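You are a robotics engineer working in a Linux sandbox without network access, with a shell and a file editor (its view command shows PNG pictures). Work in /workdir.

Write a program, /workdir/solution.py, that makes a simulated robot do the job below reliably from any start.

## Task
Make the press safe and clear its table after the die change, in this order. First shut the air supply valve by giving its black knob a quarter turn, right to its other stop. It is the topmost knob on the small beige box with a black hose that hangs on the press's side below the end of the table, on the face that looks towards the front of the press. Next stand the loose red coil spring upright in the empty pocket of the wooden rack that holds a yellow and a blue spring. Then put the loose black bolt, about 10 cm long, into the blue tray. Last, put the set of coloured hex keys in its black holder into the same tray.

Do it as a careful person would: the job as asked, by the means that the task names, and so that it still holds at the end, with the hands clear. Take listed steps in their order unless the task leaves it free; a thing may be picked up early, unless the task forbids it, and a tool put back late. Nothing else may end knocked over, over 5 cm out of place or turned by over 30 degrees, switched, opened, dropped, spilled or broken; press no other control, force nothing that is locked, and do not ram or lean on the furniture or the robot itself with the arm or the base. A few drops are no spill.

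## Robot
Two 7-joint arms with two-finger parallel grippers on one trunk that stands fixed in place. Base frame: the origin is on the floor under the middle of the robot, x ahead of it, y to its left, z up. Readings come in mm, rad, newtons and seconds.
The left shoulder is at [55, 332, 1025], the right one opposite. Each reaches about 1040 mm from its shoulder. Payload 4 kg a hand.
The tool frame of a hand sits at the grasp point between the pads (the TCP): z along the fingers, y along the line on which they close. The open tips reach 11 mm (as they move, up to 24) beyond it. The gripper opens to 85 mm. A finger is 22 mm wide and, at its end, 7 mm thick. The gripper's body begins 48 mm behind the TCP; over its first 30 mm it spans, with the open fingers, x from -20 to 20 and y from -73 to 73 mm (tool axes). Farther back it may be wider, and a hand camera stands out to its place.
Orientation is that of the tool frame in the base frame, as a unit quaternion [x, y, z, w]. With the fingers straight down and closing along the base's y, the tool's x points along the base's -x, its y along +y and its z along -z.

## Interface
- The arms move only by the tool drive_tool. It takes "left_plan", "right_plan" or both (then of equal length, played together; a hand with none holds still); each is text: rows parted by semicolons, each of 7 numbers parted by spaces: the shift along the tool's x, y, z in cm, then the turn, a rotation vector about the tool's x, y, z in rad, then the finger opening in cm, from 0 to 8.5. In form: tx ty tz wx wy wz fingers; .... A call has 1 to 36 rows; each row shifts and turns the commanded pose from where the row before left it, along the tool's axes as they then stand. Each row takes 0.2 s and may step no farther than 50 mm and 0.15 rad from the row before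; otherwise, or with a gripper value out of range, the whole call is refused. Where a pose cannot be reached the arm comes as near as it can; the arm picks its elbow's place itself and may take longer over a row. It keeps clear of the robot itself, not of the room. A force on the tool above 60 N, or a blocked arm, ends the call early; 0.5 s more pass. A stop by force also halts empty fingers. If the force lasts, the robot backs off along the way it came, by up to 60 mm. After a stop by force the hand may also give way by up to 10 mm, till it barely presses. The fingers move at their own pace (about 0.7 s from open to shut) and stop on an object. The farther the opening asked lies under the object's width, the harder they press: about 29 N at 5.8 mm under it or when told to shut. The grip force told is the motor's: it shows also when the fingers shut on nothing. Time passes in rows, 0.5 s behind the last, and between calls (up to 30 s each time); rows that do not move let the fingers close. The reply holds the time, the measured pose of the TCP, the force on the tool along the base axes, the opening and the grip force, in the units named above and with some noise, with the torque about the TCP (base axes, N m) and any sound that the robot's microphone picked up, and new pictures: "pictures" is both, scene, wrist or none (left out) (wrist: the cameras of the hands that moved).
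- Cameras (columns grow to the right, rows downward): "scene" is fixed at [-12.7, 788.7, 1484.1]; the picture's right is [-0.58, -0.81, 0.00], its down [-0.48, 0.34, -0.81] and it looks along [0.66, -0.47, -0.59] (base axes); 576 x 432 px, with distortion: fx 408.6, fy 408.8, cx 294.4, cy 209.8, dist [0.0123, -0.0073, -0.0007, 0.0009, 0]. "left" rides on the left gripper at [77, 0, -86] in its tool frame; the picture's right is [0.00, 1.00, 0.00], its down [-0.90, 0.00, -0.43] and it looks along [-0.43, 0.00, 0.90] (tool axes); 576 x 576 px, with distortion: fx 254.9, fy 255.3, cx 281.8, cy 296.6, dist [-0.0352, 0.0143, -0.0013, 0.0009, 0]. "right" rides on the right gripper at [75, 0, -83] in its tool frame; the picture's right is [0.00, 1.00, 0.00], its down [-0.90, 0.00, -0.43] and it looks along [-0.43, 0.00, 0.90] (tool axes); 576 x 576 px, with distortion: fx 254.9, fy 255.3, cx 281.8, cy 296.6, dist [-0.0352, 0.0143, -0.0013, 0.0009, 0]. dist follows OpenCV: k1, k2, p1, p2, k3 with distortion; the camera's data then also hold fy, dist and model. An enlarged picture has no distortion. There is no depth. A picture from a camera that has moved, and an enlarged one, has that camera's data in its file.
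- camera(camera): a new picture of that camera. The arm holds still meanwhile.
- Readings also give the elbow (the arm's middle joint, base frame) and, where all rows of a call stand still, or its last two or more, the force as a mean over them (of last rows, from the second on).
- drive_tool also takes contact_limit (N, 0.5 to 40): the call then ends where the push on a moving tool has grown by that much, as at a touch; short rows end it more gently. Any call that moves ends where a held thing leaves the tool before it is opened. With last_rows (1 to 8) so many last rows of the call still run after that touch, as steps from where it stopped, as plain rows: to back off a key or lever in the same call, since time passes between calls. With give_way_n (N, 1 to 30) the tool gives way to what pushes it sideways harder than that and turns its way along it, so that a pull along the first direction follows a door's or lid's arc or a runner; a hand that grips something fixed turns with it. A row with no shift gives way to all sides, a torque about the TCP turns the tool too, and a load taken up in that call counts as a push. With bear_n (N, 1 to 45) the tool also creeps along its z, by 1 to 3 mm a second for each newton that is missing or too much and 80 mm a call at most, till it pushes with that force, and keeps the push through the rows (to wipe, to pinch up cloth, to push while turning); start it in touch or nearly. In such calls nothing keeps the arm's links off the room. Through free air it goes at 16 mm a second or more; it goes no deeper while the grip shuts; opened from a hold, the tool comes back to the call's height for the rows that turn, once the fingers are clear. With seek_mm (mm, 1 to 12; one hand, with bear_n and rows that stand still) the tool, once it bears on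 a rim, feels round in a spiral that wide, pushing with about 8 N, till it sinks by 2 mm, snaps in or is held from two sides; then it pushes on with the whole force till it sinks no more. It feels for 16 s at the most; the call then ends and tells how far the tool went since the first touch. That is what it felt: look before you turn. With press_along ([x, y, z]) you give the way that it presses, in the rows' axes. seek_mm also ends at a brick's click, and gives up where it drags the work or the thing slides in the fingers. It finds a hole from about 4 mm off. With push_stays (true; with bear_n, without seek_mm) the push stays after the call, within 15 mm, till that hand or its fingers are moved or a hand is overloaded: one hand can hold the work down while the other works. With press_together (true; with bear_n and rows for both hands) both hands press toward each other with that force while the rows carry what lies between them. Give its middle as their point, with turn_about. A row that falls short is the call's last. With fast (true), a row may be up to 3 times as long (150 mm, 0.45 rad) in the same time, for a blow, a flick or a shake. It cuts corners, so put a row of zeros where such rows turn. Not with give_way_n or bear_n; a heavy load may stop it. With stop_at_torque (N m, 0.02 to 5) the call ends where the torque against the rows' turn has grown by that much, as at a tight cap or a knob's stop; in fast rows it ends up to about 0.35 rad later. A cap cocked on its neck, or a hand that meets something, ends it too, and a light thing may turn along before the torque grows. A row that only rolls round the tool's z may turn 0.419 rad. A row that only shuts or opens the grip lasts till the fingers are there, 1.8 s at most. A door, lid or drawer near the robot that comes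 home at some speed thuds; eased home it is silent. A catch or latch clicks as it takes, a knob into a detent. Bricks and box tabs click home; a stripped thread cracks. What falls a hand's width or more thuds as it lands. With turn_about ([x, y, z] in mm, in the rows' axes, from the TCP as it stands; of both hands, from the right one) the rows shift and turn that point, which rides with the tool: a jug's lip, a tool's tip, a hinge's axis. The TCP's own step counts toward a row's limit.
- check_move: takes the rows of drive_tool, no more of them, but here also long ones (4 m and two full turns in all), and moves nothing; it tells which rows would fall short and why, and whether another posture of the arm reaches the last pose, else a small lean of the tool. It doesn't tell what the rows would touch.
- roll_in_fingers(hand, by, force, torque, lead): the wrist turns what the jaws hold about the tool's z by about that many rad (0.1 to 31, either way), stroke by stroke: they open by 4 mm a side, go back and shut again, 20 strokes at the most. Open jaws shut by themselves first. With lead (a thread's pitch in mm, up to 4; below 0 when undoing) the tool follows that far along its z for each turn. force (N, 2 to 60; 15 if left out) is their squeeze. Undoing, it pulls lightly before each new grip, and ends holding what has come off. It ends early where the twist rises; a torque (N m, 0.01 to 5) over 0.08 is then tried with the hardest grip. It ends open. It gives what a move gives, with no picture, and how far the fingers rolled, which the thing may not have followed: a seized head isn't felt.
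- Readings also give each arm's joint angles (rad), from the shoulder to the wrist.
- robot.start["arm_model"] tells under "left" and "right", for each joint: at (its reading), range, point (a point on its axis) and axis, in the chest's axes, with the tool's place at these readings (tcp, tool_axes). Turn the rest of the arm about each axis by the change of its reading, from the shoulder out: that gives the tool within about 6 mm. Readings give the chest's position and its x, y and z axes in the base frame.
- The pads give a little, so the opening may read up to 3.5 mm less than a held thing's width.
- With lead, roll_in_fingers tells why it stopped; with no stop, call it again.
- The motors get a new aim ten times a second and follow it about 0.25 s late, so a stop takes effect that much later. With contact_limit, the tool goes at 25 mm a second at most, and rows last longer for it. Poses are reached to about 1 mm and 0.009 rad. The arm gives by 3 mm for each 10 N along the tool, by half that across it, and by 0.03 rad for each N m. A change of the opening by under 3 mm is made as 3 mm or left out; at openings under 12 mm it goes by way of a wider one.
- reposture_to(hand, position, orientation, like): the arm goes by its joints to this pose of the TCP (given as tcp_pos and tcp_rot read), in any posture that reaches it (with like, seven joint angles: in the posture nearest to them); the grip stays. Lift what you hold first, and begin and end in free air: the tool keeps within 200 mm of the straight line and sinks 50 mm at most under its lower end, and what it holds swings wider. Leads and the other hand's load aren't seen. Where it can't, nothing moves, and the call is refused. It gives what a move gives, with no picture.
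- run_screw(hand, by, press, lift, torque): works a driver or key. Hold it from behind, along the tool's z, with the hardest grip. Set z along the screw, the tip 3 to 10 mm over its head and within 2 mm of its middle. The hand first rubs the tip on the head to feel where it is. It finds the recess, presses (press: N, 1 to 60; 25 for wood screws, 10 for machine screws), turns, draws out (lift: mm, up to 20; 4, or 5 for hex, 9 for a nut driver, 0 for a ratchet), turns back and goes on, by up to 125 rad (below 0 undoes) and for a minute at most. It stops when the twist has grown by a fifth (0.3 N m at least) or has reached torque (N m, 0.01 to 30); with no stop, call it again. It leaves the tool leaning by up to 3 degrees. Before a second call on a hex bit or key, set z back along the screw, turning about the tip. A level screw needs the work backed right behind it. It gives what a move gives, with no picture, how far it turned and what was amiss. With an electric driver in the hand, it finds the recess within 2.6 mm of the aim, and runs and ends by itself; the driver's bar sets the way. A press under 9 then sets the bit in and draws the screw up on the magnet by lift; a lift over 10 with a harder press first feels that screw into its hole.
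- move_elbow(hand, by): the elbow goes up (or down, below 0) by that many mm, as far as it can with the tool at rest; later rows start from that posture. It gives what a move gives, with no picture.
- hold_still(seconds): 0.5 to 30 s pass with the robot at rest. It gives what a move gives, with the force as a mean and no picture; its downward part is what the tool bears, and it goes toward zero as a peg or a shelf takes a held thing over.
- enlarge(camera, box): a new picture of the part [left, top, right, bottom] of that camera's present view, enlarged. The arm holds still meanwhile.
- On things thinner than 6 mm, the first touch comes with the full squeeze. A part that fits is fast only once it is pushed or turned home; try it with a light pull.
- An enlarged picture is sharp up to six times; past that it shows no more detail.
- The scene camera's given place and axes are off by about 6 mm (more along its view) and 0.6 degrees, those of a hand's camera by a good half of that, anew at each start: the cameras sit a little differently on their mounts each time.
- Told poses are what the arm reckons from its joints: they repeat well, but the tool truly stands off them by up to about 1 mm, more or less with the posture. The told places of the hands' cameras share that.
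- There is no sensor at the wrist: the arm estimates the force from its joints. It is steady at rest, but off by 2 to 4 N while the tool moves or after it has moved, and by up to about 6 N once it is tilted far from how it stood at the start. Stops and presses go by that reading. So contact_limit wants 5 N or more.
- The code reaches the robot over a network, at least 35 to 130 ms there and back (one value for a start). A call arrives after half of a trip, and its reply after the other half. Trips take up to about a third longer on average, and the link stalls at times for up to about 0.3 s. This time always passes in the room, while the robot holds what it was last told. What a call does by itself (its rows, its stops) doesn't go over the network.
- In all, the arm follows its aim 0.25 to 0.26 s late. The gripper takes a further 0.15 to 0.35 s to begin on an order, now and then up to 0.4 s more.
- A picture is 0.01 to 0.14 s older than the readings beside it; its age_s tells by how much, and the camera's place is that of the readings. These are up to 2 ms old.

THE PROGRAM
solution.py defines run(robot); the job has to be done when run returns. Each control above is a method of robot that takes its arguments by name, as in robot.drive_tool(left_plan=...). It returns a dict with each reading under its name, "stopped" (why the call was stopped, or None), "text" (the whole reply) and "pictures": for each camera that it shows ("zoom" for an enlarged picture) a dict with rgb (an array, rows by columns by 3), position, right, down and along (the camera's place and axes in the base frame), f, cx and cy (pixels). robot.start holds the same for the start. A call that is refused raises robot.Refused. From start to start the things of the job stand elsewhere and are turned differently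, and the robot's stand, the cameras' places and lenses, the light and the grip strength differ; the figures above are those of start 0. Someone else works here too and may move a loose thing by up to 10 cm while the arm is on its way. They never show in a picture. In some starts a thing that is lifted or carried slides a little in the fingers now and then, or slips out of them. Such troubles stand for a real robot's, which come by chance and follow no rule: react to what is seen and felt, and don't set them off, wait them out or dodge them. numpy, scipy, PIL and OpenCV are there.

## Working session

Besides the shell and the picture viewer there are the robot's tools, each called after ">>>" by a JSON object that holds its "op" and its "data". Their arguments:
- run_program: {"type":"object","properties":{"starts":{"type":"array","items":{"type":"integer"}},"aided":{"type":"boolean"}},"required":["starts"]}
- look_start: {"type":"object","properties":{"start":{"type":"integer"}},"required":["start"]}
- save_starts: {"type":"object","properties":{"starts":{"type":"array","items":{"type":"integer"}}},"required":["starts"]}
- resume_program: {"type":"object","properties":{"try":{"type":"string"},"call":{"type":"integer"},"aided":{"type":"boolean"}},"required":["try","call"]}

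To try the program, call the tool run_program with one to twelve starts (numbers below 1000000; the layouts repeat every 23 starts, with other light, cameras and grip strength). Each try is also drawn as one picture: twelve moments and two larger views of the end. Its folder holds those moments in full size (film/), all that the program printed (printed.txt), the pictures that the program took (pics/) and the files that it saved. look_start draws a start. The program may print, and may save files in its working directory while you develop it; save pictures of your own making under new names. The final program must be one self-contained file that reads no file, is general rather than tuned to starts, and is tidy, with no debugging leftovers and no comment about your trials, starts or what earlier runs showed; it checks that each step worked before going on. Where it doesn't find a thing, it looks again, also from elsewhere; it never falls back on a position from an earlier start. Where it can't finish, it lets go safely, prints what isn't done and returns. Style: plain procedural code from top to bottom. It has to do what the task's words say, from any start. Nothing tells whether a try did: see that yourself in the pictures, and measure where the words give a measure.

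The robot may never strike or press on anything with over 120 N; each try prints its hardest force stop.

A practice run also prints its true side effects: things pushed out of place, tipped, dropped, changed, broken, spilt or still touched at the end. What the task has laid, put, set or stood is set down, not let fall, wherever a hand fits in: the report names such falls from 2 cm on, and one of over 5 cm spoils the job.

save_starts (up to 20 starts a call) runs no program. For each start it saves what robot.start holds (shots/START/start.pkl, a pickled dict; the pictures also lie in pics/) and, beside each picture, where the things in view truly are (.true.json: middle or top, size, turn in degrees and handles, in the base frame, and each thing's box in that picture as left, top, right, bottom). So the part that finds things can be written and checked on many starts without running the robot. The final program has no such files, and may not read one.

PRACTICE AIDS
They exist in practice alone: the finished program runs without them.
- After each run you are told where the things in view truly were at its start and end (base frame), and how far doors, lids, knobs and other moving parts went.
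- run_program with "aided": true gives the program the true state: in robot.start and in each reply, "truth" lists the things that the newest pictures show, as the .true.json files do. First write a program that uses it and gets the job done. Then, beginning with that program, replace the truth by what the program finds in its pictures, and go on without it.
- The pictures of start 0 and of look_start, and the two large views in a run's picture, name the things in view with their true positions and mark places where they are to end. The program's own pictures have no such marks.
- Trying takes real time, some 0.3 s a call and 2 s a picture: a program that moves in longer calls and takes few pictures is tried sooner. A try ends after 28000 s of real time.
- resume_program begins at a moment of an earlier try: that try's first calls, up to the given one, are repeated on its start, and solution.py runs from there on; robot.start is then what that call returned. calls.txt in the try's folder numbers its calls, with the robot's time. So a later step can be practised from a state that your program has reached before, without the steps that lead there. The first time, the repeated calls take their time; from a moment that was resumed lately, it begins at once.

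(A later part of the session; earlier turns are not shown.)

```bash
cd /workdir/dev; cat parts/p2a_core.py parts/p2b_find.py
```

```text
# ---------------------------------------------------------------- outlines

def oblong(x, y, corner=0.0):
    """The corners of a rectangle with these half sizes, anticlockwise; rounded ones are given by three points."""
    angles = np.radians([a + 90 * k for k in range(4) for a in ((0, 45, 90) if corner else (45,))])
    signs = np.repeat([(1, 1), (-1, 1), (-1, -1), (1, -1)], 3 if corner else 1, 0)
    return signs * (x - corner, y - corner) + corner * turn("z", angles)[:, :2, 0]


def circle(radius):
    return radius * turn("z", np.arange(12) * np.pi / 6)[:, :2, 0]


def raised(ring, z):
    return np.column_stack([ring, np.full(len(ring), z)])


def edges(starts, ends, left, right, layer, weight, spacing):
    """Rows of samples along edges: place, stride, the normals of the faces to the left and right, layer and weight."""
    rows = []
    for a, b, first, second in zip(starts, ends, *np.broadcast_arrays(left, right, starts)[:2]):
        count = max(1, round(np.linalg.norm(b - a) / spacing))
        rows += [np.r_[a + (b - a) * (k + 0.5) / count, (b - a) / count, first, second, LAYERS.index(layer), weight]
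                 for k in range(count)]
    return np.array(rows)


def patch(ring, z, layer, weight=1.0, spacing=12.0):
    """The outline of a level patch that is stronger in a layer than its surroundings (weaker, for a weight below 0)."""
    corners = raised(ring, z)
    return edges(corners, np.roll(corners, -1, 0), (0, 0, 1), (0, 0, 0), layer, weight, spacing)


def prism(ring, z0, z1, layer, weight=1.0, spacing=12.0, top=None):
    """The outline of an upright body, from whichever side it is seen."""
    low, high = raised(ring, z0), raised(ring if top is None else top, z1)
    next_low, next_high = np.roll(low, -1, 0), np.roll(high, -1, 0)
    sides = np.cross(next_low - low, high - low)
    return np.vstack([edges(high, next_high, (0, 0, 1), sides, layer, weight, spacing),
                      edges(next_low, low, (0, 0, -1), sides, layer, weight, spacing),
                      edges(next_low, next_high, sides, np.roll(sides, -1, 0), layer, weight, spacing)])


def bar(ring, z0, z1, layer):
    """The outline of a bar along x that is packed between others, so that only its top and its ends show."""
    low, high, ends = raised(ring, z0), raised(ring, z1), np.outer((0, -1, 0, 1), (1, 0, 0))
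    return np.vstack([edges(high, np.roll(high, -1, 0), (0, 0, 1), ends, layer, 1, 6),
                      edges(low[[2, 0]], low[[1, 3]], (0, 0, 0), ends[1::2], layer, 1, 6)])


def placed(pose, outline):
    vectors = outline[:, 3:12].reshape(-1, 3) @ pose[:3, :3].T
    return np.hstack([apply(pose, outline[:, :3]), vectors.reshape(-1, 9), outline[:, 12:]])


# ---------------------------------------------------------------- pictures

def colour_layers(rgb):
    """How light, and how much of each telling colour, every pixel is."""
    logs = np.log(cv2.GaussianBlur(rgb.astype(np.float32), (0, 0), 0.6) + 6)
    a, b = logs[..., 0] - logs[..., 1], logs[..., 2] - logs[..., 1]
    red, blue, warm, yellow = np.clip([(a + b / 2 - 0.2) / 0.5, (b - a - 0.4) / 0.55, (a - b + 0.1) / 0.5, (-b - 1.5 * a - 0.2) / 0.3], 0, 1)
    light = 1.5 * logs.mean(2)
    return np.array([light, light, light + 3 * np.clip(b - a, -0.1, 0.7) + 3 * blue, red, blue, warm * (1 - red), yellow], np.float32)


def roughness(light, plain):
    """How many sharp edges there are round each pixel, within the part of a picture that should be plain."""
    slope = np.hypot(*np.gradient(light))
    grain = np.median(slope[plain]) if plain.any() else 0
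    return cv2.GaussianBlur(np.clip((slope - 2.5 * grain) / 0.12, 0, 1) * plain, (0, 0), 1.0).astype(np.float32)


def project(view, points):
    """The pixels and the depths of points in the camera's frame."""
    depth = np.maximum(points[..., 2], 1)
    return points[..., :2] / depth[..., None] * view.focal + view.centre, depth


def rays(view, pixels):
    """The points at unit depth in the camera's frame that show at these pixels."""
    return np.concatenate([(pixels - view.centre) / view.focal, np.ones(pixels.shape[:-1] + (1,))], -1)


def make_view(hand, picture):
    focal, centre = np.array([picture["f"], picture.get("fy", picture["f"])]), np.array([picture["cx"], picture["cy"]])
    lens = np.vstack([np.column_stack([np.diag(focal), centre]), (0, 0, 1)])
    rgb = cv2.undistort(picture["rgb"], lens, np.array(picture.get("dist", np.zeros(5)), float))
    camera = make_pose(picture["position"], np.transpose([picture[axis] for axis in ("right", "down", "along")])) @ state.mount[hand]
    view = SimpleNamespace(hand=hand, tool=tool_pose(hand), camera=camera, focal=focal, centre=centre, rgb=rgb,
                           layers=colour_layers(rgb), clear=np.full(rgb.shape[:2], 1e5, np.float32), benefit=0.12)
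    balls = hand_balls(opening(hand))
    for *place, radius in balls[(balls[:, 0] < 30) & (balls[:, 2] > -100)]:
        corners = apply(np.linalg.inv(camera) @ view.tool, place + radius * BALL)
        cv2.fillConvexPoly(view.clear, cv2.convexHull(project(view, corners)[0].clip(-3000, 3000).astype(np.int32)), 0)
    return view


def look(hand):
    return make_view(hand, call("camera", camera=hand)["pictures"][hand])


def behind(view, solids):
    """The view with what lies behind these solids marked as hidden."""
    rows, columns = view.clear.shape
    sight = rays(view, np.dstack(np.meshgrid(np.arange(1, columns, 3), np.arange(1, rows, 3))))
    clear = view.clear.copy()
    for pose, half, _ in solids:
        eye = np.linalg.inv(pose) @ view.camera
        crossings = (np.stack([-half, half]) - eye[:3, 3])[:, None, None] / (sight @ eye[:3, :3].T + 1e-9)
        enter, leave = crossings.min(0).max(-1), crossings.max(0).min(-1)
        depth = np.where((enter < leave) & (enter > 0), enter + 4, 1e5).astype(np.float32)
        clear = np.minimum(clear, cv2.resize(depth, (columns, rows), interpolation=cv2.INTER_NEAREST))
    return SimpleNamespace(**{**vars(view), "clear": clear})


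def agreement(view, outline, poses, reach):
    """For each pose: how well the picture shows the outline's edges that are in sight, and what share of them is.
    The two sides of an edge are compared at reach (mm) from it."""
    seen = np.linalg.inv(view.camera) @ poses.reshape(-1, 4, 4)
    rows, columns = view.clear.shape
    blur = 0.5 * reach * view.focal[0] / np.median(np.linalg.norm(seen[:, :3, 3], axis=1))
    layers = np.vstack([cv2.GaussianBlur(layer, (0, 0), blur) if blur > 0.7 else layer for layer in view.layers])
    point, stride, left, right, layer, weight = np.split(outline, (3, 6, 9, 12, 13), 1)
    results = []
    for part in np.array_split(seen, 1 + len(seen) * len(outline) // 400000):
        eye = np.linalg.inv(part)[:, :3, 3]
        side = 1 * (eye @ left.T > np.sum(left * point, 1)) - (eye @ right.T > np.sum(right * point, 1))
        pixel, depth = project(view, apply(part, point))
        along = project(view, apply(part, point + stride / 10))[0] - pixel
        length = np.hypot(along[..., 0], along[..., 1]) + 1e-9
        step = along[..., ::-1] * (1, -1) * (np.maximum(reach * view.focal[0] / depth, 1.2) / length)[..., None]
        inner, outer = (cv2.remap(layers, ((pixel + sign * step).clip(0, (columns - 1, rows - 1)) + layer * (0, rows)).astype(np.float32),
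                                  None, cv2.INTER_LINEAR) for sign in (1, -1))
        contrast = np.where(layer.T == LAYERS.index("either"), np.abs(inner - outer), (inner - outer) * side * np.sign(weight.T))
        visible = cv2.remap(view.clear, pixel.astype(np.float32), None, cv2.INTER_NEAREST) > depth
        share = np.abs(side * weight.T) * length * depth
        share *= visible / (share.sum(1, keepdims=True) + 1e-9)
        results.append([np.sum(share * contrast / (np.abs(contrast) + FAINT), 1) / (share.sum(1) + 1e-9), share.sum(1)])
    return np.hstack(results).reshape(2, *poses.shape[:-2])


def merit(views, outline, poses, reach):
    """One figure for the agreement in all views, in which hidden edges get some benefit of the doubt."""
    results = [(*agreement(view, outline, poses, reach), view.benefit) for view in views]
    return np.mean([quality * share + benefit * (1 - share) for quality, share, benefit in results], 0)


def fit(views, outline, poses, freedom, reach, finest=0.8):
    """The pose, at or near one of those given, in which the outline agrees best with the views. Freedom tells how
    far it may shift along and turn about its own axes, for each mm of the search."""
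    scores, kept = merit(views, outline[::1 + len(outline) // 70], poses, reach), []
    while len(kept) < 10 and np.isfinite(scores.max()):
        kept.append(poses[np.argmax(scores)])
        scores[np.linalg.norm((poses - kept[-1])[:, :3] * (40, 40, 40, 1), axis=(1, 2)) < 2.5 * reach] = -np.inf
    poses = np.array(kept)
    while reach > finest / 5:
        steps = state.random.normal(size=(len(poses), 40 + 200 // len(poses), 6)) * freedom * 0.6 * reach
        steps[:, 0] = 0
        trials = poses[:, None] @ make_pose(steps[..., :3]) @ twist(steps[..., 3:])
        scores = merit(views, outline, trials, max(reach, finest))
        order = np.argsort(-scores.max(1))[:10 if reach > 3 * finest else 3 if reach > finest else 1]
        poses, reach = trials[order, scores[order].argmax(1)], 0.72 * reach
    return poses[0]


def place_error(view):
    """How the camera is shifted on its mount, going by the four holes in the knuckles of the open fingers."""
    holes = np.vstack([patch(circle(1.05) + (side * y, z), 0, "light", -1) for side in (1, -1) for y, z in KNUCKLE_HOLES])
    plate = view.tool @ make_pose(KNUCKLE_PLATE, [(0, 0, 1), (1, 0, 0), (0, 1, 0)])
    view = SimpleNamespace(**{**vars(view), "clear": np.full_like(view.clear, 1e5), "benefit": 0.4})
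    found = fit([view], holes, plate @ shift(*grid(*[np.arange(-12, 12.1, 0.8)] * 3)), (1, 1, 1, 0, 0, 0), 1.0, 0.3)
    return make_pose((plate - found)[:3, 3] @ view.camera[:3, :3] * (agreement(view, holes, found, 0.4)[0] > 0.4))


def aim_error(views):
    """How the camera is turned on its mount, from views between which it only turned about itself."""
    sift, pairs = cv2.SIFT_create(contrastThreshold=0.01), []
    marks = [sift.detectAndCompute(view.rgb, (ndimage.minimum_filter(view.clear, 15) > 0).astype(np.uint8)) for view in views]
    for a, b in combinations(range(len(views)), 2):
        pixels = [(marks[a][0][best.queryIdx].pt, marks[b][0][best.trainIdx].pt)
                  for best, second in cv2.BFMatcher().knnMatch(marks[a][1], marks[b][1], k=2) if best.distance < 0.75 * second.distance]
        points = 900 * unit(rays(views[a], np.reshape(pixels, (-1, 2, 2))))
        pairs.append((views[a].camera, points[:, 0], views[b].camera, points[:, 1]))
    knuckles = make_pose(apply(np.linalg.inv(views[0].camera) @ views[0].tool, KNUCKLE_PLATE))

    def error(vector):
        return knuckles @ twist(vector) @ np.linalg.inv(knuckles)

    def misses(vector):
        return np.r_[100 * vector, np.concatenate([apply(a @ error(vector), p) - apply(b @ error(vector), q) for a, p, b, q in pairs]).ravel()]

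    return error(optimize.least_squares(misses, np.zeros(3), loss="cauchy", f_scale=2, x_scale=0.01).x)


def glance(view, vector):
    """A new view, with the camera turned about itself from the given one."""
    drive(view.hand, [view.camera @ twist(vector) @ np.linalg.inv(view.camera) @ view.tool])
    return look(view.hand)


def calibrate(hand):
    """Find how a hand's camera sits on its mount. Gives the two sideways views that were taken for that."""
    first = look(hand)
    state.mount[hand] = place_error(first)
    first.camera = first.camera @ state.mount[hand]
    views = [glance(first, (0, pan, 0.4)) for pan in (0.3, -0.3)]
    error = aim_error([first, *views])
    state.mount[hand] = state.mount[hand] @ error
    for view in views:
        view.camera = view.camera @ error
    return views


# ---------------------------------------------------------------- finding things

def thing_outline(name):
    """The edges by which a loose thing is known, in its own frame."""
    if name == "spring":
        return prism(circle(SPRING_RADIUS - 0.5), 2, SPRING_LENGTH - 1, "red", 1, 6)
    if name == "bolt":
        shank = prism(circle(BOLT_RADIUS - 0.5), HEAD_HEIGHT, BOLT_LENGTH - 8, "steel", -1, 7)
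        return np.vstack([prism(oblong(20.5, 20.5), 0, 16, "steel", -1, 6), shank[shank[:, 5] > 0],
                          patch(circle(BOLT_RADIUS), BOLT_LENGTH - 2, "light", 1.5, 6)])
    if name == "keys":
        bars = [bar(oblong(length / 2, width / 2) + (length / 2 - 46.5, y), 13, 26.5, layer)
                for length, width, y, layer in ((81, 10, -8.8, "warm"), (71, 5, -1, "blue"), (64, 6, 4.5, "light"))]
        return np.vstack([prism(oblong(51, 19.5), 0, KEYS_SIZE[2], "steel", -0.5, 9), *bars])
    if name == "rack":
        springs = [placed(shift(k * POCKET_PITCH), prism(circle(SPRING_RADIUS + 1), 50, 99, layer, 0.5 + 0.5 * k, 12))
                   for k, layer in enumerate(("blue", "yellow"))]
        pockets = [patch(oblong(22.5, 22.5) + (k * POCKET_PITCH, 0), RACK_SIZE[2], "light", -1, 9) for k in (-1, 0, 1)]
        return np.vstack([prism(oblong(99, 40), 0, RACK_SIZE[2], "warm", 1, 10, oblong(93.5, 41)), *springs, *pockets])
    return prism(oblong(76, 104, 5), 0, TRAY_SIZE[2], "blue", 1, 12, oblong(83.5, 113.5, 14.5))


def toppled_outline(name):
    """The edges by which the bolt or the keys are known when they do not show their usual face."""
    if name == "bolt":
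        return np.vstack([prism(circle(BOLT_RADIUS + 1.5), HEAD_HEIGHT, BOLT_LENGTH + 1, "rough", 1, 7),
                          prism(circle(BOLT_RADIUS), HEAD_HEIGHT, BOLT_LENGTH, "either", 0.5, 7),
                          prism(oblong(HEAD_WIDTH / 2, HEAD_WIDTH / 2), 0, HEAD_HEIGHT, "steel", -0.6, 8)])
    x, y, z = KEYS_SIZE / (2, 2, 1)
    return np.vstack([prism(oblong(x + 2, y + 2), -2, z + 2, "rough", 1, 9), prism(oblong(x, y), 0, z, "steel", -1, 9)])


def table_outline():
    """The slots and the rim of the press's table, in the press frame."""
    end, _, back, front = FURNITURE["table"][:4]
    slots = [patch(oblong(SLOT_WIDTH / 2, (front - back) / 2) + (x, (front + back) / 2), TABLE_Z, "light", -1, 25) for x in SLOTS]
    rim = raised([(SLOTS[-1], front), (end, front), (end, back), (SLOTS[-1], back)], TABLE_Z)
    return np.vstack([*slots, edges(rim[:-1], rim[1:], (0, 0, 1), (0, 0, 0), "either", 1.5, 12)])


def rests(name, ways):
    """For ways of resting: the thing's pose on a level frame, and the points of it that are then sunk in a slot."""
    for axis, angle, height, alike, favour in ways:
        pose = shift(z=height) @ spin(axis, np.radians(angle)) @ shift(z=-HEIGHTS[name] / 2)
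        balls = thing_balls(name) if angle else np.zeros((0, 4))
        centres = apply(pose, balls[:, :3])
        yield SimpleNamespace(pose=pose, alike=alike, favour=favour, sunk=centres[centres[:, 2] < balls[:, 3] - 4.5])


def ground(name, view, pitch):
    """A grid of the places in or near a view on which a thing could rest."""
    x, y, z = grid(np.arange(200, 1500, pitch), np.arange(-1100, 1100, pitch), [TABLE_Z])
    places = np.column_stack([x, y, z])
    pixels, depth = project(view, apply(np.linalg.inv(view.camera), places))
    places = places[(depth > 30) & (np.abs(pixels - view.centre).max(1) < (1.2 + 12 * pitch / depth) * view.focal[0])]
    if state.press is not None:
        places = places[distance(places, box(state.press, (24, 640, -642, 198, 0, 1000))) < 10]
    if name in ("spring", "bolt", "keys") and "tray" in state.things:
        places[distance(places, thing_solids("tray", state.things["tray"])[-1]) < 1, 2] += TRAY_FLOOR
    if name == "spring" and "rack" in state.things:
        places[distance(places, post(pocket(state.things), 20, -50, 0)) < 0, 2] += POCKET_FLOOR
    return places


def search(name, view, ways, toppled, near=None):
    """For each way of resting: the merit of a thing's likeliest poses, which look alike, and those poses.
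    They are sought close to a given pose; else everywhere, or round the place of its fall if it has toppled."""
    (pitch, lever), found = SEARCH_STEPS[name], []
    for rest in rests(name, ways):
        if near is None:
            places = ground(name, view, pitch)
            places = places[np.linalg.norm(places - state.fallen[name], axis=1) < SCATTER] if toppled else places
            yaws = np.linspace(0, 2 * np.pi / rest.alike, int(2 * np.pi / rest.alike * lever / pitch) + 1, endpoint=False)
            frames = make_pose(places[:, None], turn("z", yaws)).reshape(-1, 4, 4)
        else:
            frames = near @ np.linalg.inv(rest.pose) @ shift(*grid(*[(-pitch / 2, 0, pitch / 2)] * 2))
            frames = frames[(frames[:, 2, 2] > 0.999) & (frames[:, 2, 3] > TABLE_Z - 1)]
        if len(rest.sunk):
            across = apply(np.linalg.inv(state.press) @ frames, rest.sunk)[..., :1] - SLOTS
            frames = frames[np.abs(across).min(-1).max(-1) < 10]
        if len(frames):
            outline = placed(rest.pose, toppled_outline(name) if toppled else thing_outline(name))
            frame = fit([view], outline, frames, (1, 1, 0, 0, 0, 1 / lever), 0.55 * pitch, 1.0)
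            poses = frame @ spin("z", np.arange(rest.alike) * 2 * np.pi / rest.alike) @ rest.pose
            found.append((merit([view], outline, frame, 1.5) + rest.favour, poses))
    return found


def view_for(name, view, toppled):
    """The view with all marked as hidden that hides a thing, or that it would not stand out against."""
    skipped = [name, *(riders(state.things) if name == "tray" else ())]
    others = {other: thing_solids(other, pose) for other, pose in state.things.items() if other not in skipped}
    if name != "bolt" and not toppled:
        return behind(view, sum(others.values(), []))
    dark = others.pop("keys", []) + [box(state.press, FURNITURE[part]) for part in ("clamp", "step block", "slot nut")]
    dark += [box(state.press, (x - SLOT_WIDTH / 2, x + SLOT_WIDTH / 2, -642, 199, TABLE_Z - 3, TABLE_Z - 3)) for x in SLOTS]
    if toppled:
        dark += others.pop("tray", [])[:4] + sum(others.values(), [])
    plain = behind(view, [(pose, half + 3, 0) for pose, half, _ in dark]).clear == view.clear
    view = behind(view, sum(others.values(), []))
    if toppled:
        table = behind(view, [box(state.press, (30, 640, -636, 193, TABLE_Z - 1, TABLE_Z))]).clear < 1e5
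        plain = ndimage.minimum_filter(plain & table & (view.clear > 0), 5)
        view.layers = np.concatenate([view.layers, [roughness(view.layers[0], plain)]])
    view.clear *= plain
    return view


def locate(name, view, guess=None):
    """The pose of a loose thing in a view, or None. Where it is expected, a little less evidence is enough."""
    state.found = []
    rounds = [(USUAL_RESTS[name], False, CERTAIN)]
    if name in state.fallen:
        rounds = [(USUAL_RESTS[name] + ODD_RESTS[name], False, 0.8)] if name == "spring" else rounds + [(ODD_RESTS[name], True, CERTAIN)]
    for ways, toppled, enough in rounds:
        masked, found = view_for(name, view, toppled), [(EVIDENCE["toppled" if toppled else name], None)]
        if guess is not None:
            found += [(score + 0.07, poses) for score, poses in search(name, masked, ways, toppled, guess)]
        if found[-1][0] < enough:
            found += search(name, masked, ways, toppled)
        state.found += found
        _, poses = max(found, key=lambda item: item[0])
        if poses is not None:
            return poses[0 if guess is None else np.argmin(np.linalg.norm(poses - guess, axis=(1, 2)))]
    return None


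def find_press(views):
    """The press frame, or None. The rack shows where the table is; the table's slots and rim then give its pose."""
    outline = placed(np.linalg.inv(shift(*RACK_SPOT)), table_outline())
    for view in views:
        rack = locate("rack", view)
        if rack is not None:
            x, y, yaw = grid(np.arange(-90, 91, 15), np.arange(-120, 121, 15), np.radians(np.arange(-30, 31, 2)))
            found = fit(views, outline, rack @ shift(x, y) @ spin("z", yaw), (1, 1, 0, 0, 0, 1 / 400), 10, 2.0)
            state.found = [agreement(view, outline, found, 3) for view in views]
            if max(merit([view], outline, found, 3) for view in views) > 0.4:
                return found @ np.linalg.inv(shift(*RACK_SPOT))
    return None


def find_knob(view, guess):
    """The frame at the foot of the valve's knob, with the press's axes, and the angle of its pointer; or None."""
    face = spin("x", -np.pi / 2)
    plate = np.vstack([patch(oblong(40.8, 12.2) + (0.3, 55.7), 0, "light", 1, 6), patch(circle(KNOB_RADIUS), 2, "light", -1, 6)])
    pointer = patch(oblong(1, 9) - (0, 11.5), BLADE_FRONT, "light", 1, 2)
    offsets = shift(*grid(*[np.arange(-30, 31, 5)] * 3))
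    foot = fit([view], plate, guess @ face @ offsets, (1, 1, 1, 0, 0, 0), 3.5, 0.8)
    knob = fit([view], pointer, foot @ spin("z", np.radians(np.arange(-70, 71, 3))), (0.3, 0.3, 0, 0, 0, 0.05), 1.2, 0.5)
    state.found = merit([view], plate, foot, 1), merit([view], pointer, knob, 1), (np.linalg.inv(foot) @ knob)[:2, 3]
    if min(merit([view], plate, foot, 1), merit([view], pointer, knob, 1)) < 0.3:
        return None
    return foot @ np.linalg.inv(face), -heading(np.linalg.inv(foot) @ knob)
```

```bash
cd /workdir/dev; cat parts/p3_plan.py
```

```text
# ---------------------------------------------------------------- planning a pick and a place

def stands(name, pose):
    """Whether a long thing stands on its end."""
    return abs(pose[2, 0 if name == "keys" else 2]) > 0.8


def footing(name, pose):
    """The level frame under the middle of a thing; x runs along the thing where that lies."""
    balls = thing_balls(name)
    centres = apply(pose, balls[:, :3])
    along = pose[:3, 0 if (name == "keys") != stands(name, pose) else 2]
    floor = max((centres[:, 2] - balls[:, 3]).min(), TABLE_Z)
    return make_pose((*middle(name, pose)[:2], floor), turn("z", np.arctan2(along[1], along[0])))


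def plain_rest(name, pose):
    """The pose on a level frame without slots that is most like the way a thing rests now."""
    poses = [rest.pose for rest in rests(name, USUAL_RESTS[name] + ODD_RESTS[name]) if not rest.favour]
    return max(poses, key=lambda rest: rest[2, :3] @ pose[2, :3])


def grips(name, pose, skew):
    """Ways to take a thing: the tool's poses in the thing's frame before and after the fingers shut, their openings
    at those times, a cost, and a number that is the same for grips that hold the thing alike. The shutting fingers
    may turn a lying thing by up to skew."""
    frame, ends, askew = footing(name, pose), (0, np.pi), 0
    if name == "tray":
        side, along, tilt, roll = grid(np.arange(4), np.linspace(-1, 1, 15), np.radians(np.arange(-65, 66, 5)), ends)
        out, run = np.where(side % 2, TRAY_SIZE[0], TRAY_SIZE[1]) / 2, np.where(side % 2, TRAY_SIZE[1], TRAY_SIZE[0]) / 2
        width, frame = 3.0, pose
        spot = spin("z", side * np.pi / 2) @ shift(along * (run - 26), out - 2, TRAY_SIZE[2] - 6)
        cost, kinds = 0.5 * np.abs(along) + np.abs(tilt), np.arange(len(side))
    elif stands(name, pose):
        azimuth, tilt, roll = grid(np.radians(np.arange(0, 360, 90 if name == "keys" else 10)),
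                                   np.radians(np.arange(10, 71, 5)), [0])
        width = {"spring": 2 * SPRING_RADIUS, "bolt": 2 * BOLT_RADIUS, "keys": KEYS_SIZE[1]}[name]
        spot = spin("z", azimuth) @ shift(z=2 * (middle(name, pose)[2] - frame[2, 3]) - 20)
        cost, kinds = 0.5 * np.abs(tilt - 0.5), tilt
    else:
        leans = [0] if name == "keys" else np.radians((0, -15, 15, -28, 28))
        end, along, lean, askew, tilt, roll = grid(ends, (-32, -16, 0, 16), leans, np.radians(np.arange(-skew, skew + 1, 10)),
                                                   np.radians(np.arange(0, 66, 5)), ends)
        width = {"spring": 2 * SPRING_RADIUS, "bolt": 2 * BOLT_RADIUS, "keys": KEYS_SIZE[1 + (abs(pose[2, 1]) > 0.7)]}[name]
        axis = middle(name, pose)[2] - frame[2, 3]
        lift = np.maximum(4 + 12 * np.cos(tilt) + 11 * np.sin(tilt) - axis, 0) + 0.3 * width * np.abs(lean)
        spot = spin("z", end) @ shift(along, 0, axis) @ spin("x", lean) @ shift(z=lift)
        cost = 4 * askew ** 2 + np.abs(along) / 30 + 0.5 * tilt + 2 * np.abs(lean)
        kinds = np.round(1000 * along + 100 * tilt + 100 * roll + 7 * lean + (name == "bolt") * end, 2)
    spot, pad = np.linalg.inv(pose) @ frame @ spot, shift(z=12 - finger_tip(width))
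    return SimpleNamespace(before=spot @ make_pose(rotation=pointing(askew, tilt, roll)) @ pad,
                           after=spot @ make_pose(rotation=pointing(0, tilt, roll)) @ pad,
                           open=min(width + 28 + (skew > 10) * 22, 85), shut=width, cost=cost, kinds=kinds)


def backed(tools, length):
    """Tool poses on the way back from a grip, which runs between straight up and back along the fingers."""
    return make_pose(unit((0, 0, 1) - tools[..., :3, 2]) * length) @ tools


def tool_cost(hand, tools, widths, solids):
    """How awkward and how tight each tool pose is, with its way in; infinite where it is out of reach or touches."""
    cost = np.full(len(tools), np.inf)
    reach = stretch(hand, tools)
    outward = unit((tools[:, :3, 3] - shoulder(hand)) * (1, 1, 0))
    facing = np.sum(outward * (tools[:, :3, 2] + tools[:, :3, 0]), 1)
    rows = np.flatnonzero((reach < STRETCH) & (reach > 330) & (facing > -0.8) & (tools[:, 2, 2] < -0.2))
    gaps = np.full(len(tools), 20.0)
    for width, back in [(width, 0) for width in widths] + [(widths[0], back) for back in (15, 35, 60, 90)]:
        gaps[rows] = np.minimum(gaps[rows], balls_gap(backed(tools[rows], back), hand_balls(width), solids, 20.0))
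        rows = rows[gaps[rows] > 3]
    cost[rows] = (12 / gaps + np.maximum(reach - 690, 0) / 30 + 0.7 * (1.4 - facing))[rows]
    return cost


def pick_costs(name, hand, ways, things):
    """The cost of each grip on a thing where it is."""
    picks, solids = things[name] @ ways.before, room_solids((name, "table"), things) + thing_solids(name, things[name])
    cost = ways.cost + tool_cost(hand, picks, (ways.open,), solids)
    rows = np.flatnonzero(np.isfinite(cost))
    table = [box(state.press, FURNITURE["table"])]
    cost[rows[balls_gap(picks[rows], hand_balls(ways.shut), table) < 2]] = np.inf
    return cost


def load_balls(name, grip, width):
    """Balls in the tool frame that fill the hand and the thing that it holds."""
    load = thing_balls(name)
    load[:, :3] = apply(np.linalg.inv(grip), load[:, :3])
    return np.vstack([hand_balls(width), load])


def carry_way(hand, balls, pick, place, solids):
    """The lowest clear way for a loaded tool from its pose to above a place, or None."""
    for rise in range(0, 170, 10):
        height = max(pick[2, 3], place[2, 3]) + rise
        way = [pick, shift(z=height - pick[2, 3]) @ pick, shift(z=height - place[2, 3]) @ place]
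        if stretch(hand, np.array(way)).max() > STRETCH + 3:
            return None
        if balls_gap(between([way[1], *way[1:]], 12, 0.1), balls, solids, 25.0).min() > 18:
            return way
    return None


def riders(things):
    return [name for name in ("bolt", "keys") if name in things and "tray" in things and in_tray(name, things)]


def plan_move(name, goals, goal_cost, things, skew=0):
    """The best way to take a thing from where it is to one of the goal poses, or None."""
    if not len(goals):
        return None
    ways, best = grips(name, things[name], skew), None
    others = room_solids((name, "table", *(riders(things) if name == "tray" else ())), things)
    for hand in HANDS:
        picks, cost = things[name] @ ways.before, pick_costs(name, hand, ways, things) + 0.3 * (hand != state.busy)
        cost[stretch(hand, goals[:, None] @ ways.after).min(0) > STRETCH if len(goals) < 9 else []] = np.inf
        order = np.argsort(cost)[:np.isfinite(cost).sum()]
        for index in order[np.sort(np.unique(ways.kinds[order], return_index=True)[1])][:40]:
            if best and cost[index] + goal_cost.min() + 0.6 > best.cost:
                break
            places = goals @ ways.after[index]
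            total = cost[index] + goal_cost + tool_cost(hand, places, (ways.shut + RELEASE, ways.shut), others)
            for choice in np.argsort(total)[:3]:
                if not np.isfinite(total[choice]) or best and total[choice] >= best.cost - 0.1:
                    break
                way = [picks[index]] if name == "tray" else carry_way(
                    hand, load_balls(name, ways.after[index], ways.shut), picks[index], places[choice], room_solids((name,), things))
                if way is None:
                    continue
                poses = [backed(picks[index], HOVER), *way, places[choice], backed(places[choice], 90)]
                joints = best_posture(hand, poses, room_solids((name,), things))
                if joints is not None:
                    best = SimpleNamespace(name=name, hand=hand, before=ways.before[index], after=ways.after[index],
                                           open=ways.open, shut=ways.shut, goal=goals[choice], height=way[-1][2, 3],
                                           joints=joints, cost=total[choice])
                    break
    return best


def pocket(things):
    return things["rack"] @ shift(-POCKET_PITCH, 0, POCKET_FLOOR)


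def pocket_goals(things):
    """The poses in which the spring stands in the free pocket, on either end, and their costs."""
    goals = pocket(things) @ spin("z", np.radians(np.arange(0, 360, 5)))
    goals = np.concatenate([goals, goals @ shift(z=SPRING_LENGTH) @ spin("x", np.pi)])
    return goals, np.zeros(len(goals))


def tray_goals(name, things):
    """Poses in which a thing rests on the tray's floor, clear of its walls and of what is in it, and their costs."""
    x, y, yaw = grid(np.arange(-48, 49, 12), np.arange(-75, 76, 15), np.radians(np.arange(0, 360, 10)))
    goals = things["tray"] @ shift(x, y, TRAY_FLOOR) @ spin("z", yaw) @ plain_rest(name, things[name])
    solids = thing_solids("tray", things["tray"])[:4]
    solids += [solid for other in riders(things) if other != name for solid in thing_solids(other, things[other])]
    gaps = balls_gap(goals, thing_balls(name), solids, 25.0)
    cost = 20 / np.maximum(gaps, 1)
    if name == "bolt":
        cost += (75 - np.abs(y)) / 10 + (48 - np.abs(x)) / 60
    return goals[gaps > 7], cost[gaps > 7]


def tray_pulls(things):
    """The states of the table after the tray is drawn towards the robot by more and more."""
    tray = things["tray"]
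    room = apply(np.linalg.inv(state.press), tray[:3, 3])[0] - FURNITURE["table"][0] - 100
    straighten = np.clip(wrap(np.pi / 2 - heading(tray), np.pi), -0.5, 0.5)
    for pull, (side, angle) in product(np.arange(room % 55 + 55, room + 1, 55), ((0, 0), (-0.25, 0), (-0.15, straighten))):
        move = make_pose(state.press[:3, :3] @ (-pull, side * pull, 0)) @ tray @ spin("z", angle) @ np.linalg.inv(tray)
        yield {name: move @ pose if name in ("tray", *riders(things)) else pose for name, pose in things.items()}


def staging_goals(name, things):
    """Free places on the table, clear of its slots and of the tray's way, where a hand can take a thing steeply."""
    x, y, yaw = grid(np.arange(90, 340, 25), np.arange(-220, -70, 25), np.radians(np.arange(0, 360, 15)))
    frames = state.press @ shift(x, y, TABLE_Z) @ spin("z", yaw)
    goals = frames @ plain_rest(name, things[name])
    solids = room_solids((name, "table"), things)
    solids += [solid for pulled in list(tray_pulls(things))[::2] for solid in thing_solids("tray", pulled["tray"])]
    slots = [box(state.press, (x - 5, x + 5, -640, 200, 800, 1000)) for x in (15, *SLOTS)]
    gaps = balls_gap(goals, thing_balls(name), solids + slots, 50.0)
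    moved = np.linalg.norm(goals - things[name], axis=(1, 2)) > 30
    cost = np.min([tool_cost(hand, frames @ make_pose((0, 0, 30), pointing(end, tilt)), (64,), solids) + 3 * tilt
                   for hand, end, tilt in product(HANDS, (0, np.pi), (0.25, 0.45, 0.6))], 0) + 20 / np.maximum(gaps, 1)
    good = (gaps > 12) & moved & np.isfinite(cost)
    return goals[good], cost[good]


def plan_tray_pull(name, things):
    """A move of the tray towards the robot after which a hand can set a thing down in it, or None."""
    solids = room_solids(("tray", "table", *riders(things)), things)
    for pulled in tray_pulls(things):
        if balls_gap(between([things["tray"], pulled["tray"]], 20, 1), thing_balls("tray"), solids)[1:].min() < 4:
            continue
        onward = plan_move(name, *tray_goals(name, pulled), pulled, 10)
        plan = onward and onward.cost < EASY and plan_move("tray", pulled["tray"][None], np.zeros(1), things)
        if plan:
            return plan
    return None


def plan_drag(things):
    """A slide of the keys under lightly pressing fingertips to where a hand can take them, or None. With the fingers
    shut they are only drawn along; under two tips spread along their top they can be turned as well."""
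    pose, frame = things["keys"], footing("keys", things["keys"])
    others, ways = room_solids(("keys", "table"), things), grips("keys", pose, 30)
    top = 2 * (middle("keys", pose)[2] - frame[2, 3])
    holds = []
    for width, alongs, azimuths in ((0, (-30, 0, 30), np.arange(0, 360, 15)), (64, (0,), (90, 270))):
        along, azimuth, tilt = grid(alongs, np.radians(azimuths), np.radians(np.arange(20, 73, 4)))
        tools = frame @ shift(along, 0, top) @ make_pose(rotation=pointing(azimuth, tilt)) @ shift(11, 0, -finger_tip(width))
        holds += [(hand, width, tools, tool_cost(hand, tools, (width,), others) + tilt + np.abs(along) / 30) for hand in HANDS]
    best, start = None, np.linalg.inv(state.press) @ frame
    for back, side, angle in product((0, 35, 70, 105), (-50, 0, 50, 100, 150), np.radians((0, -20, 20, -40, 40))):
        share, length = np.linspace(0, 1, 8), np.hypot(back, side)
        track = shift(-back * share, side * share) @ start @ spin("z", angle * share)
        astride = np.abs(track[:, 0, 3, None] - SLOTS).min(1) < 26 - 50 * np.abs(track[:, 0, 0])
        moves = state.press @ track @ np.linalg.inv(frame)
        if length < 30 + 55 * abs(angle) or astride[1:].any() or track[-1, 0, 3] < 90:
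            continue
        if np.any(balls_gap(moves[1:] @ pose, thing_balls("keys"), others) < np.minimum(2 * np.arange(1, 8), 6)):
            continue
        gain = min(pick_costs("keys", hand, ways, {**things, "keys": moves[-1] @ pose}).min() for hand in HANDS)
        gain = min(gain, 12 + np.hypot(*(track[-1, :2, 3] - (270, -130))) / 20) + length / 150 + abs(angle)
        for hand, width, tools, cost in holds:
            rows = np.flatnonzero(gain + cost < (best.cost if best else np.inf))
            if angle and not width or not len(rows):
                continue
            total = gain + cost[rows] + np.max([tool_cost(hand, move @ tools[rows], (width,), others) for move in moves[[2, 4, 7]]], 0)
            if total.min() < (best.cost if best else np.inf):
                way = moves @ tools[rows[np.argmin(total)]]
                joints = best_posture(hand, [backed(way[0], HOVER), *way, backed(way[-1], 90)], others)
                if joints is not None:
                    best = SimpleNamespace(name="keys", hand=hand, before=np.linalg.inv(pose) @ way[0], after=None,
                                           open=width, goal=moves[-1] @ pose, joints=joints, cost=total.min())
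    return best


def in_tray(name, things):
    """Whether the middle of a thing lies within the tray's walls and below its rim."""
    place = apply(np.linalg.inv(things["tray"]), middle(name, things[name]))
    return bool(np.all(np.abs(place) < TRAY_SIZE / (2, 2, 1) - (12, 12, 0)))


def in_pocket(things):
    """Whether the spring stands upright on the floor of the free pocket."""
    place = apply(np.linalg.inv(pocket(things)), middle("spring", things["spring"]))
    return bool(abs(things["spring"][2, 2]) > 0.98 and np.all(np.abs(place - (0, 0, SPRING_LENGTH / 2)) < 12))


def plan_staging(name, things):
    """A move that leaves a thing where it is easier to take, or None."""
    goals = staging_goals(name, things)
    return plan_move(name, *goals, things, 10) or plan_move(name, *goals, things, 30)


def plan_spring(things):
    """A move of the spring into its pocket; where it leans on something, first one to a free place."""
    leans = 0.1 < abs(things["spring"][2, 2]) < 0.98
    return not leans and plan_move("spring", *pocket_goals(things), things) or plan_staging("spring", things)


def plan_into_tray(name, things):
    """The next move that gets a thing into the tray, or nearer to that, or None."""
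    direct = plan_move(name, *tray_goals(name, things), things, 10)
    if direct and direct.cost < EASY:
        return direct
    return plan_tray_pull(name, things) or plan_staging(name, things) or name == "keys" and plan_drag(things) or direct


def plan_tray_back(things):
    goals = between([things["tray"], state.tray_home], 5, 0.05)[::-1][:5]
    return plan_move("tray", goals, np.arange(len(goals)) * 1.0, things)


def knob_grip(knob, angle, lean):
    """The tool's pose with the pads on the sides of the knob's blade, leaning (by x, z) away from the press's bed."""
    z = unit(np.array([lean[0], -1, lean[1]]))
    y = unit(np.cross(z, lean[2] * np.array([-np.sin(angle), 0, np.cos(angle)])))
    return knob @ make_pose((0, 25, 0), np.column_stack([np.cross(y, z), y, z])) @ shift(z=8 - finger_tip(12))


def plan_valve(knob):
    """The hand, its lean and its first posture with which the knob is turned with the most room."""
    best = (0, None)
    for hand, *lean in product(HANDS, (0.2, 0.25, 0.3, 0.35), (0, -0.1, -0.2), (1, -1)):
        grip = knob_grip(knob, KNOB_OPEN, lean)
        poses = [grip @ shift(z=-HOVER), grip, grip @ spin("z", -1.0), grip @ spin("z", -1.8)]
        room = min(balls_gap(between(poses, 20, 0.1), hand_balls(35), room_solids(("valve box",))).min(), 20)
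        joints = best_posture(hand, poses, room_solids()) if room > max(best[0], 5) else None
        if joints is not None:
            links = arm_gap(hand, follow(hand, joints, poses)[0][0], room_solids()).min()
            best = max(best, (min(room, links / 2) - 10 * np.hypot(*lean[:2]), (hand, lean, joints)), key=lambda b: b[0])
    if best[1] is None:
        raise Trouble("the valve is out of reach")
    return best[1]
```

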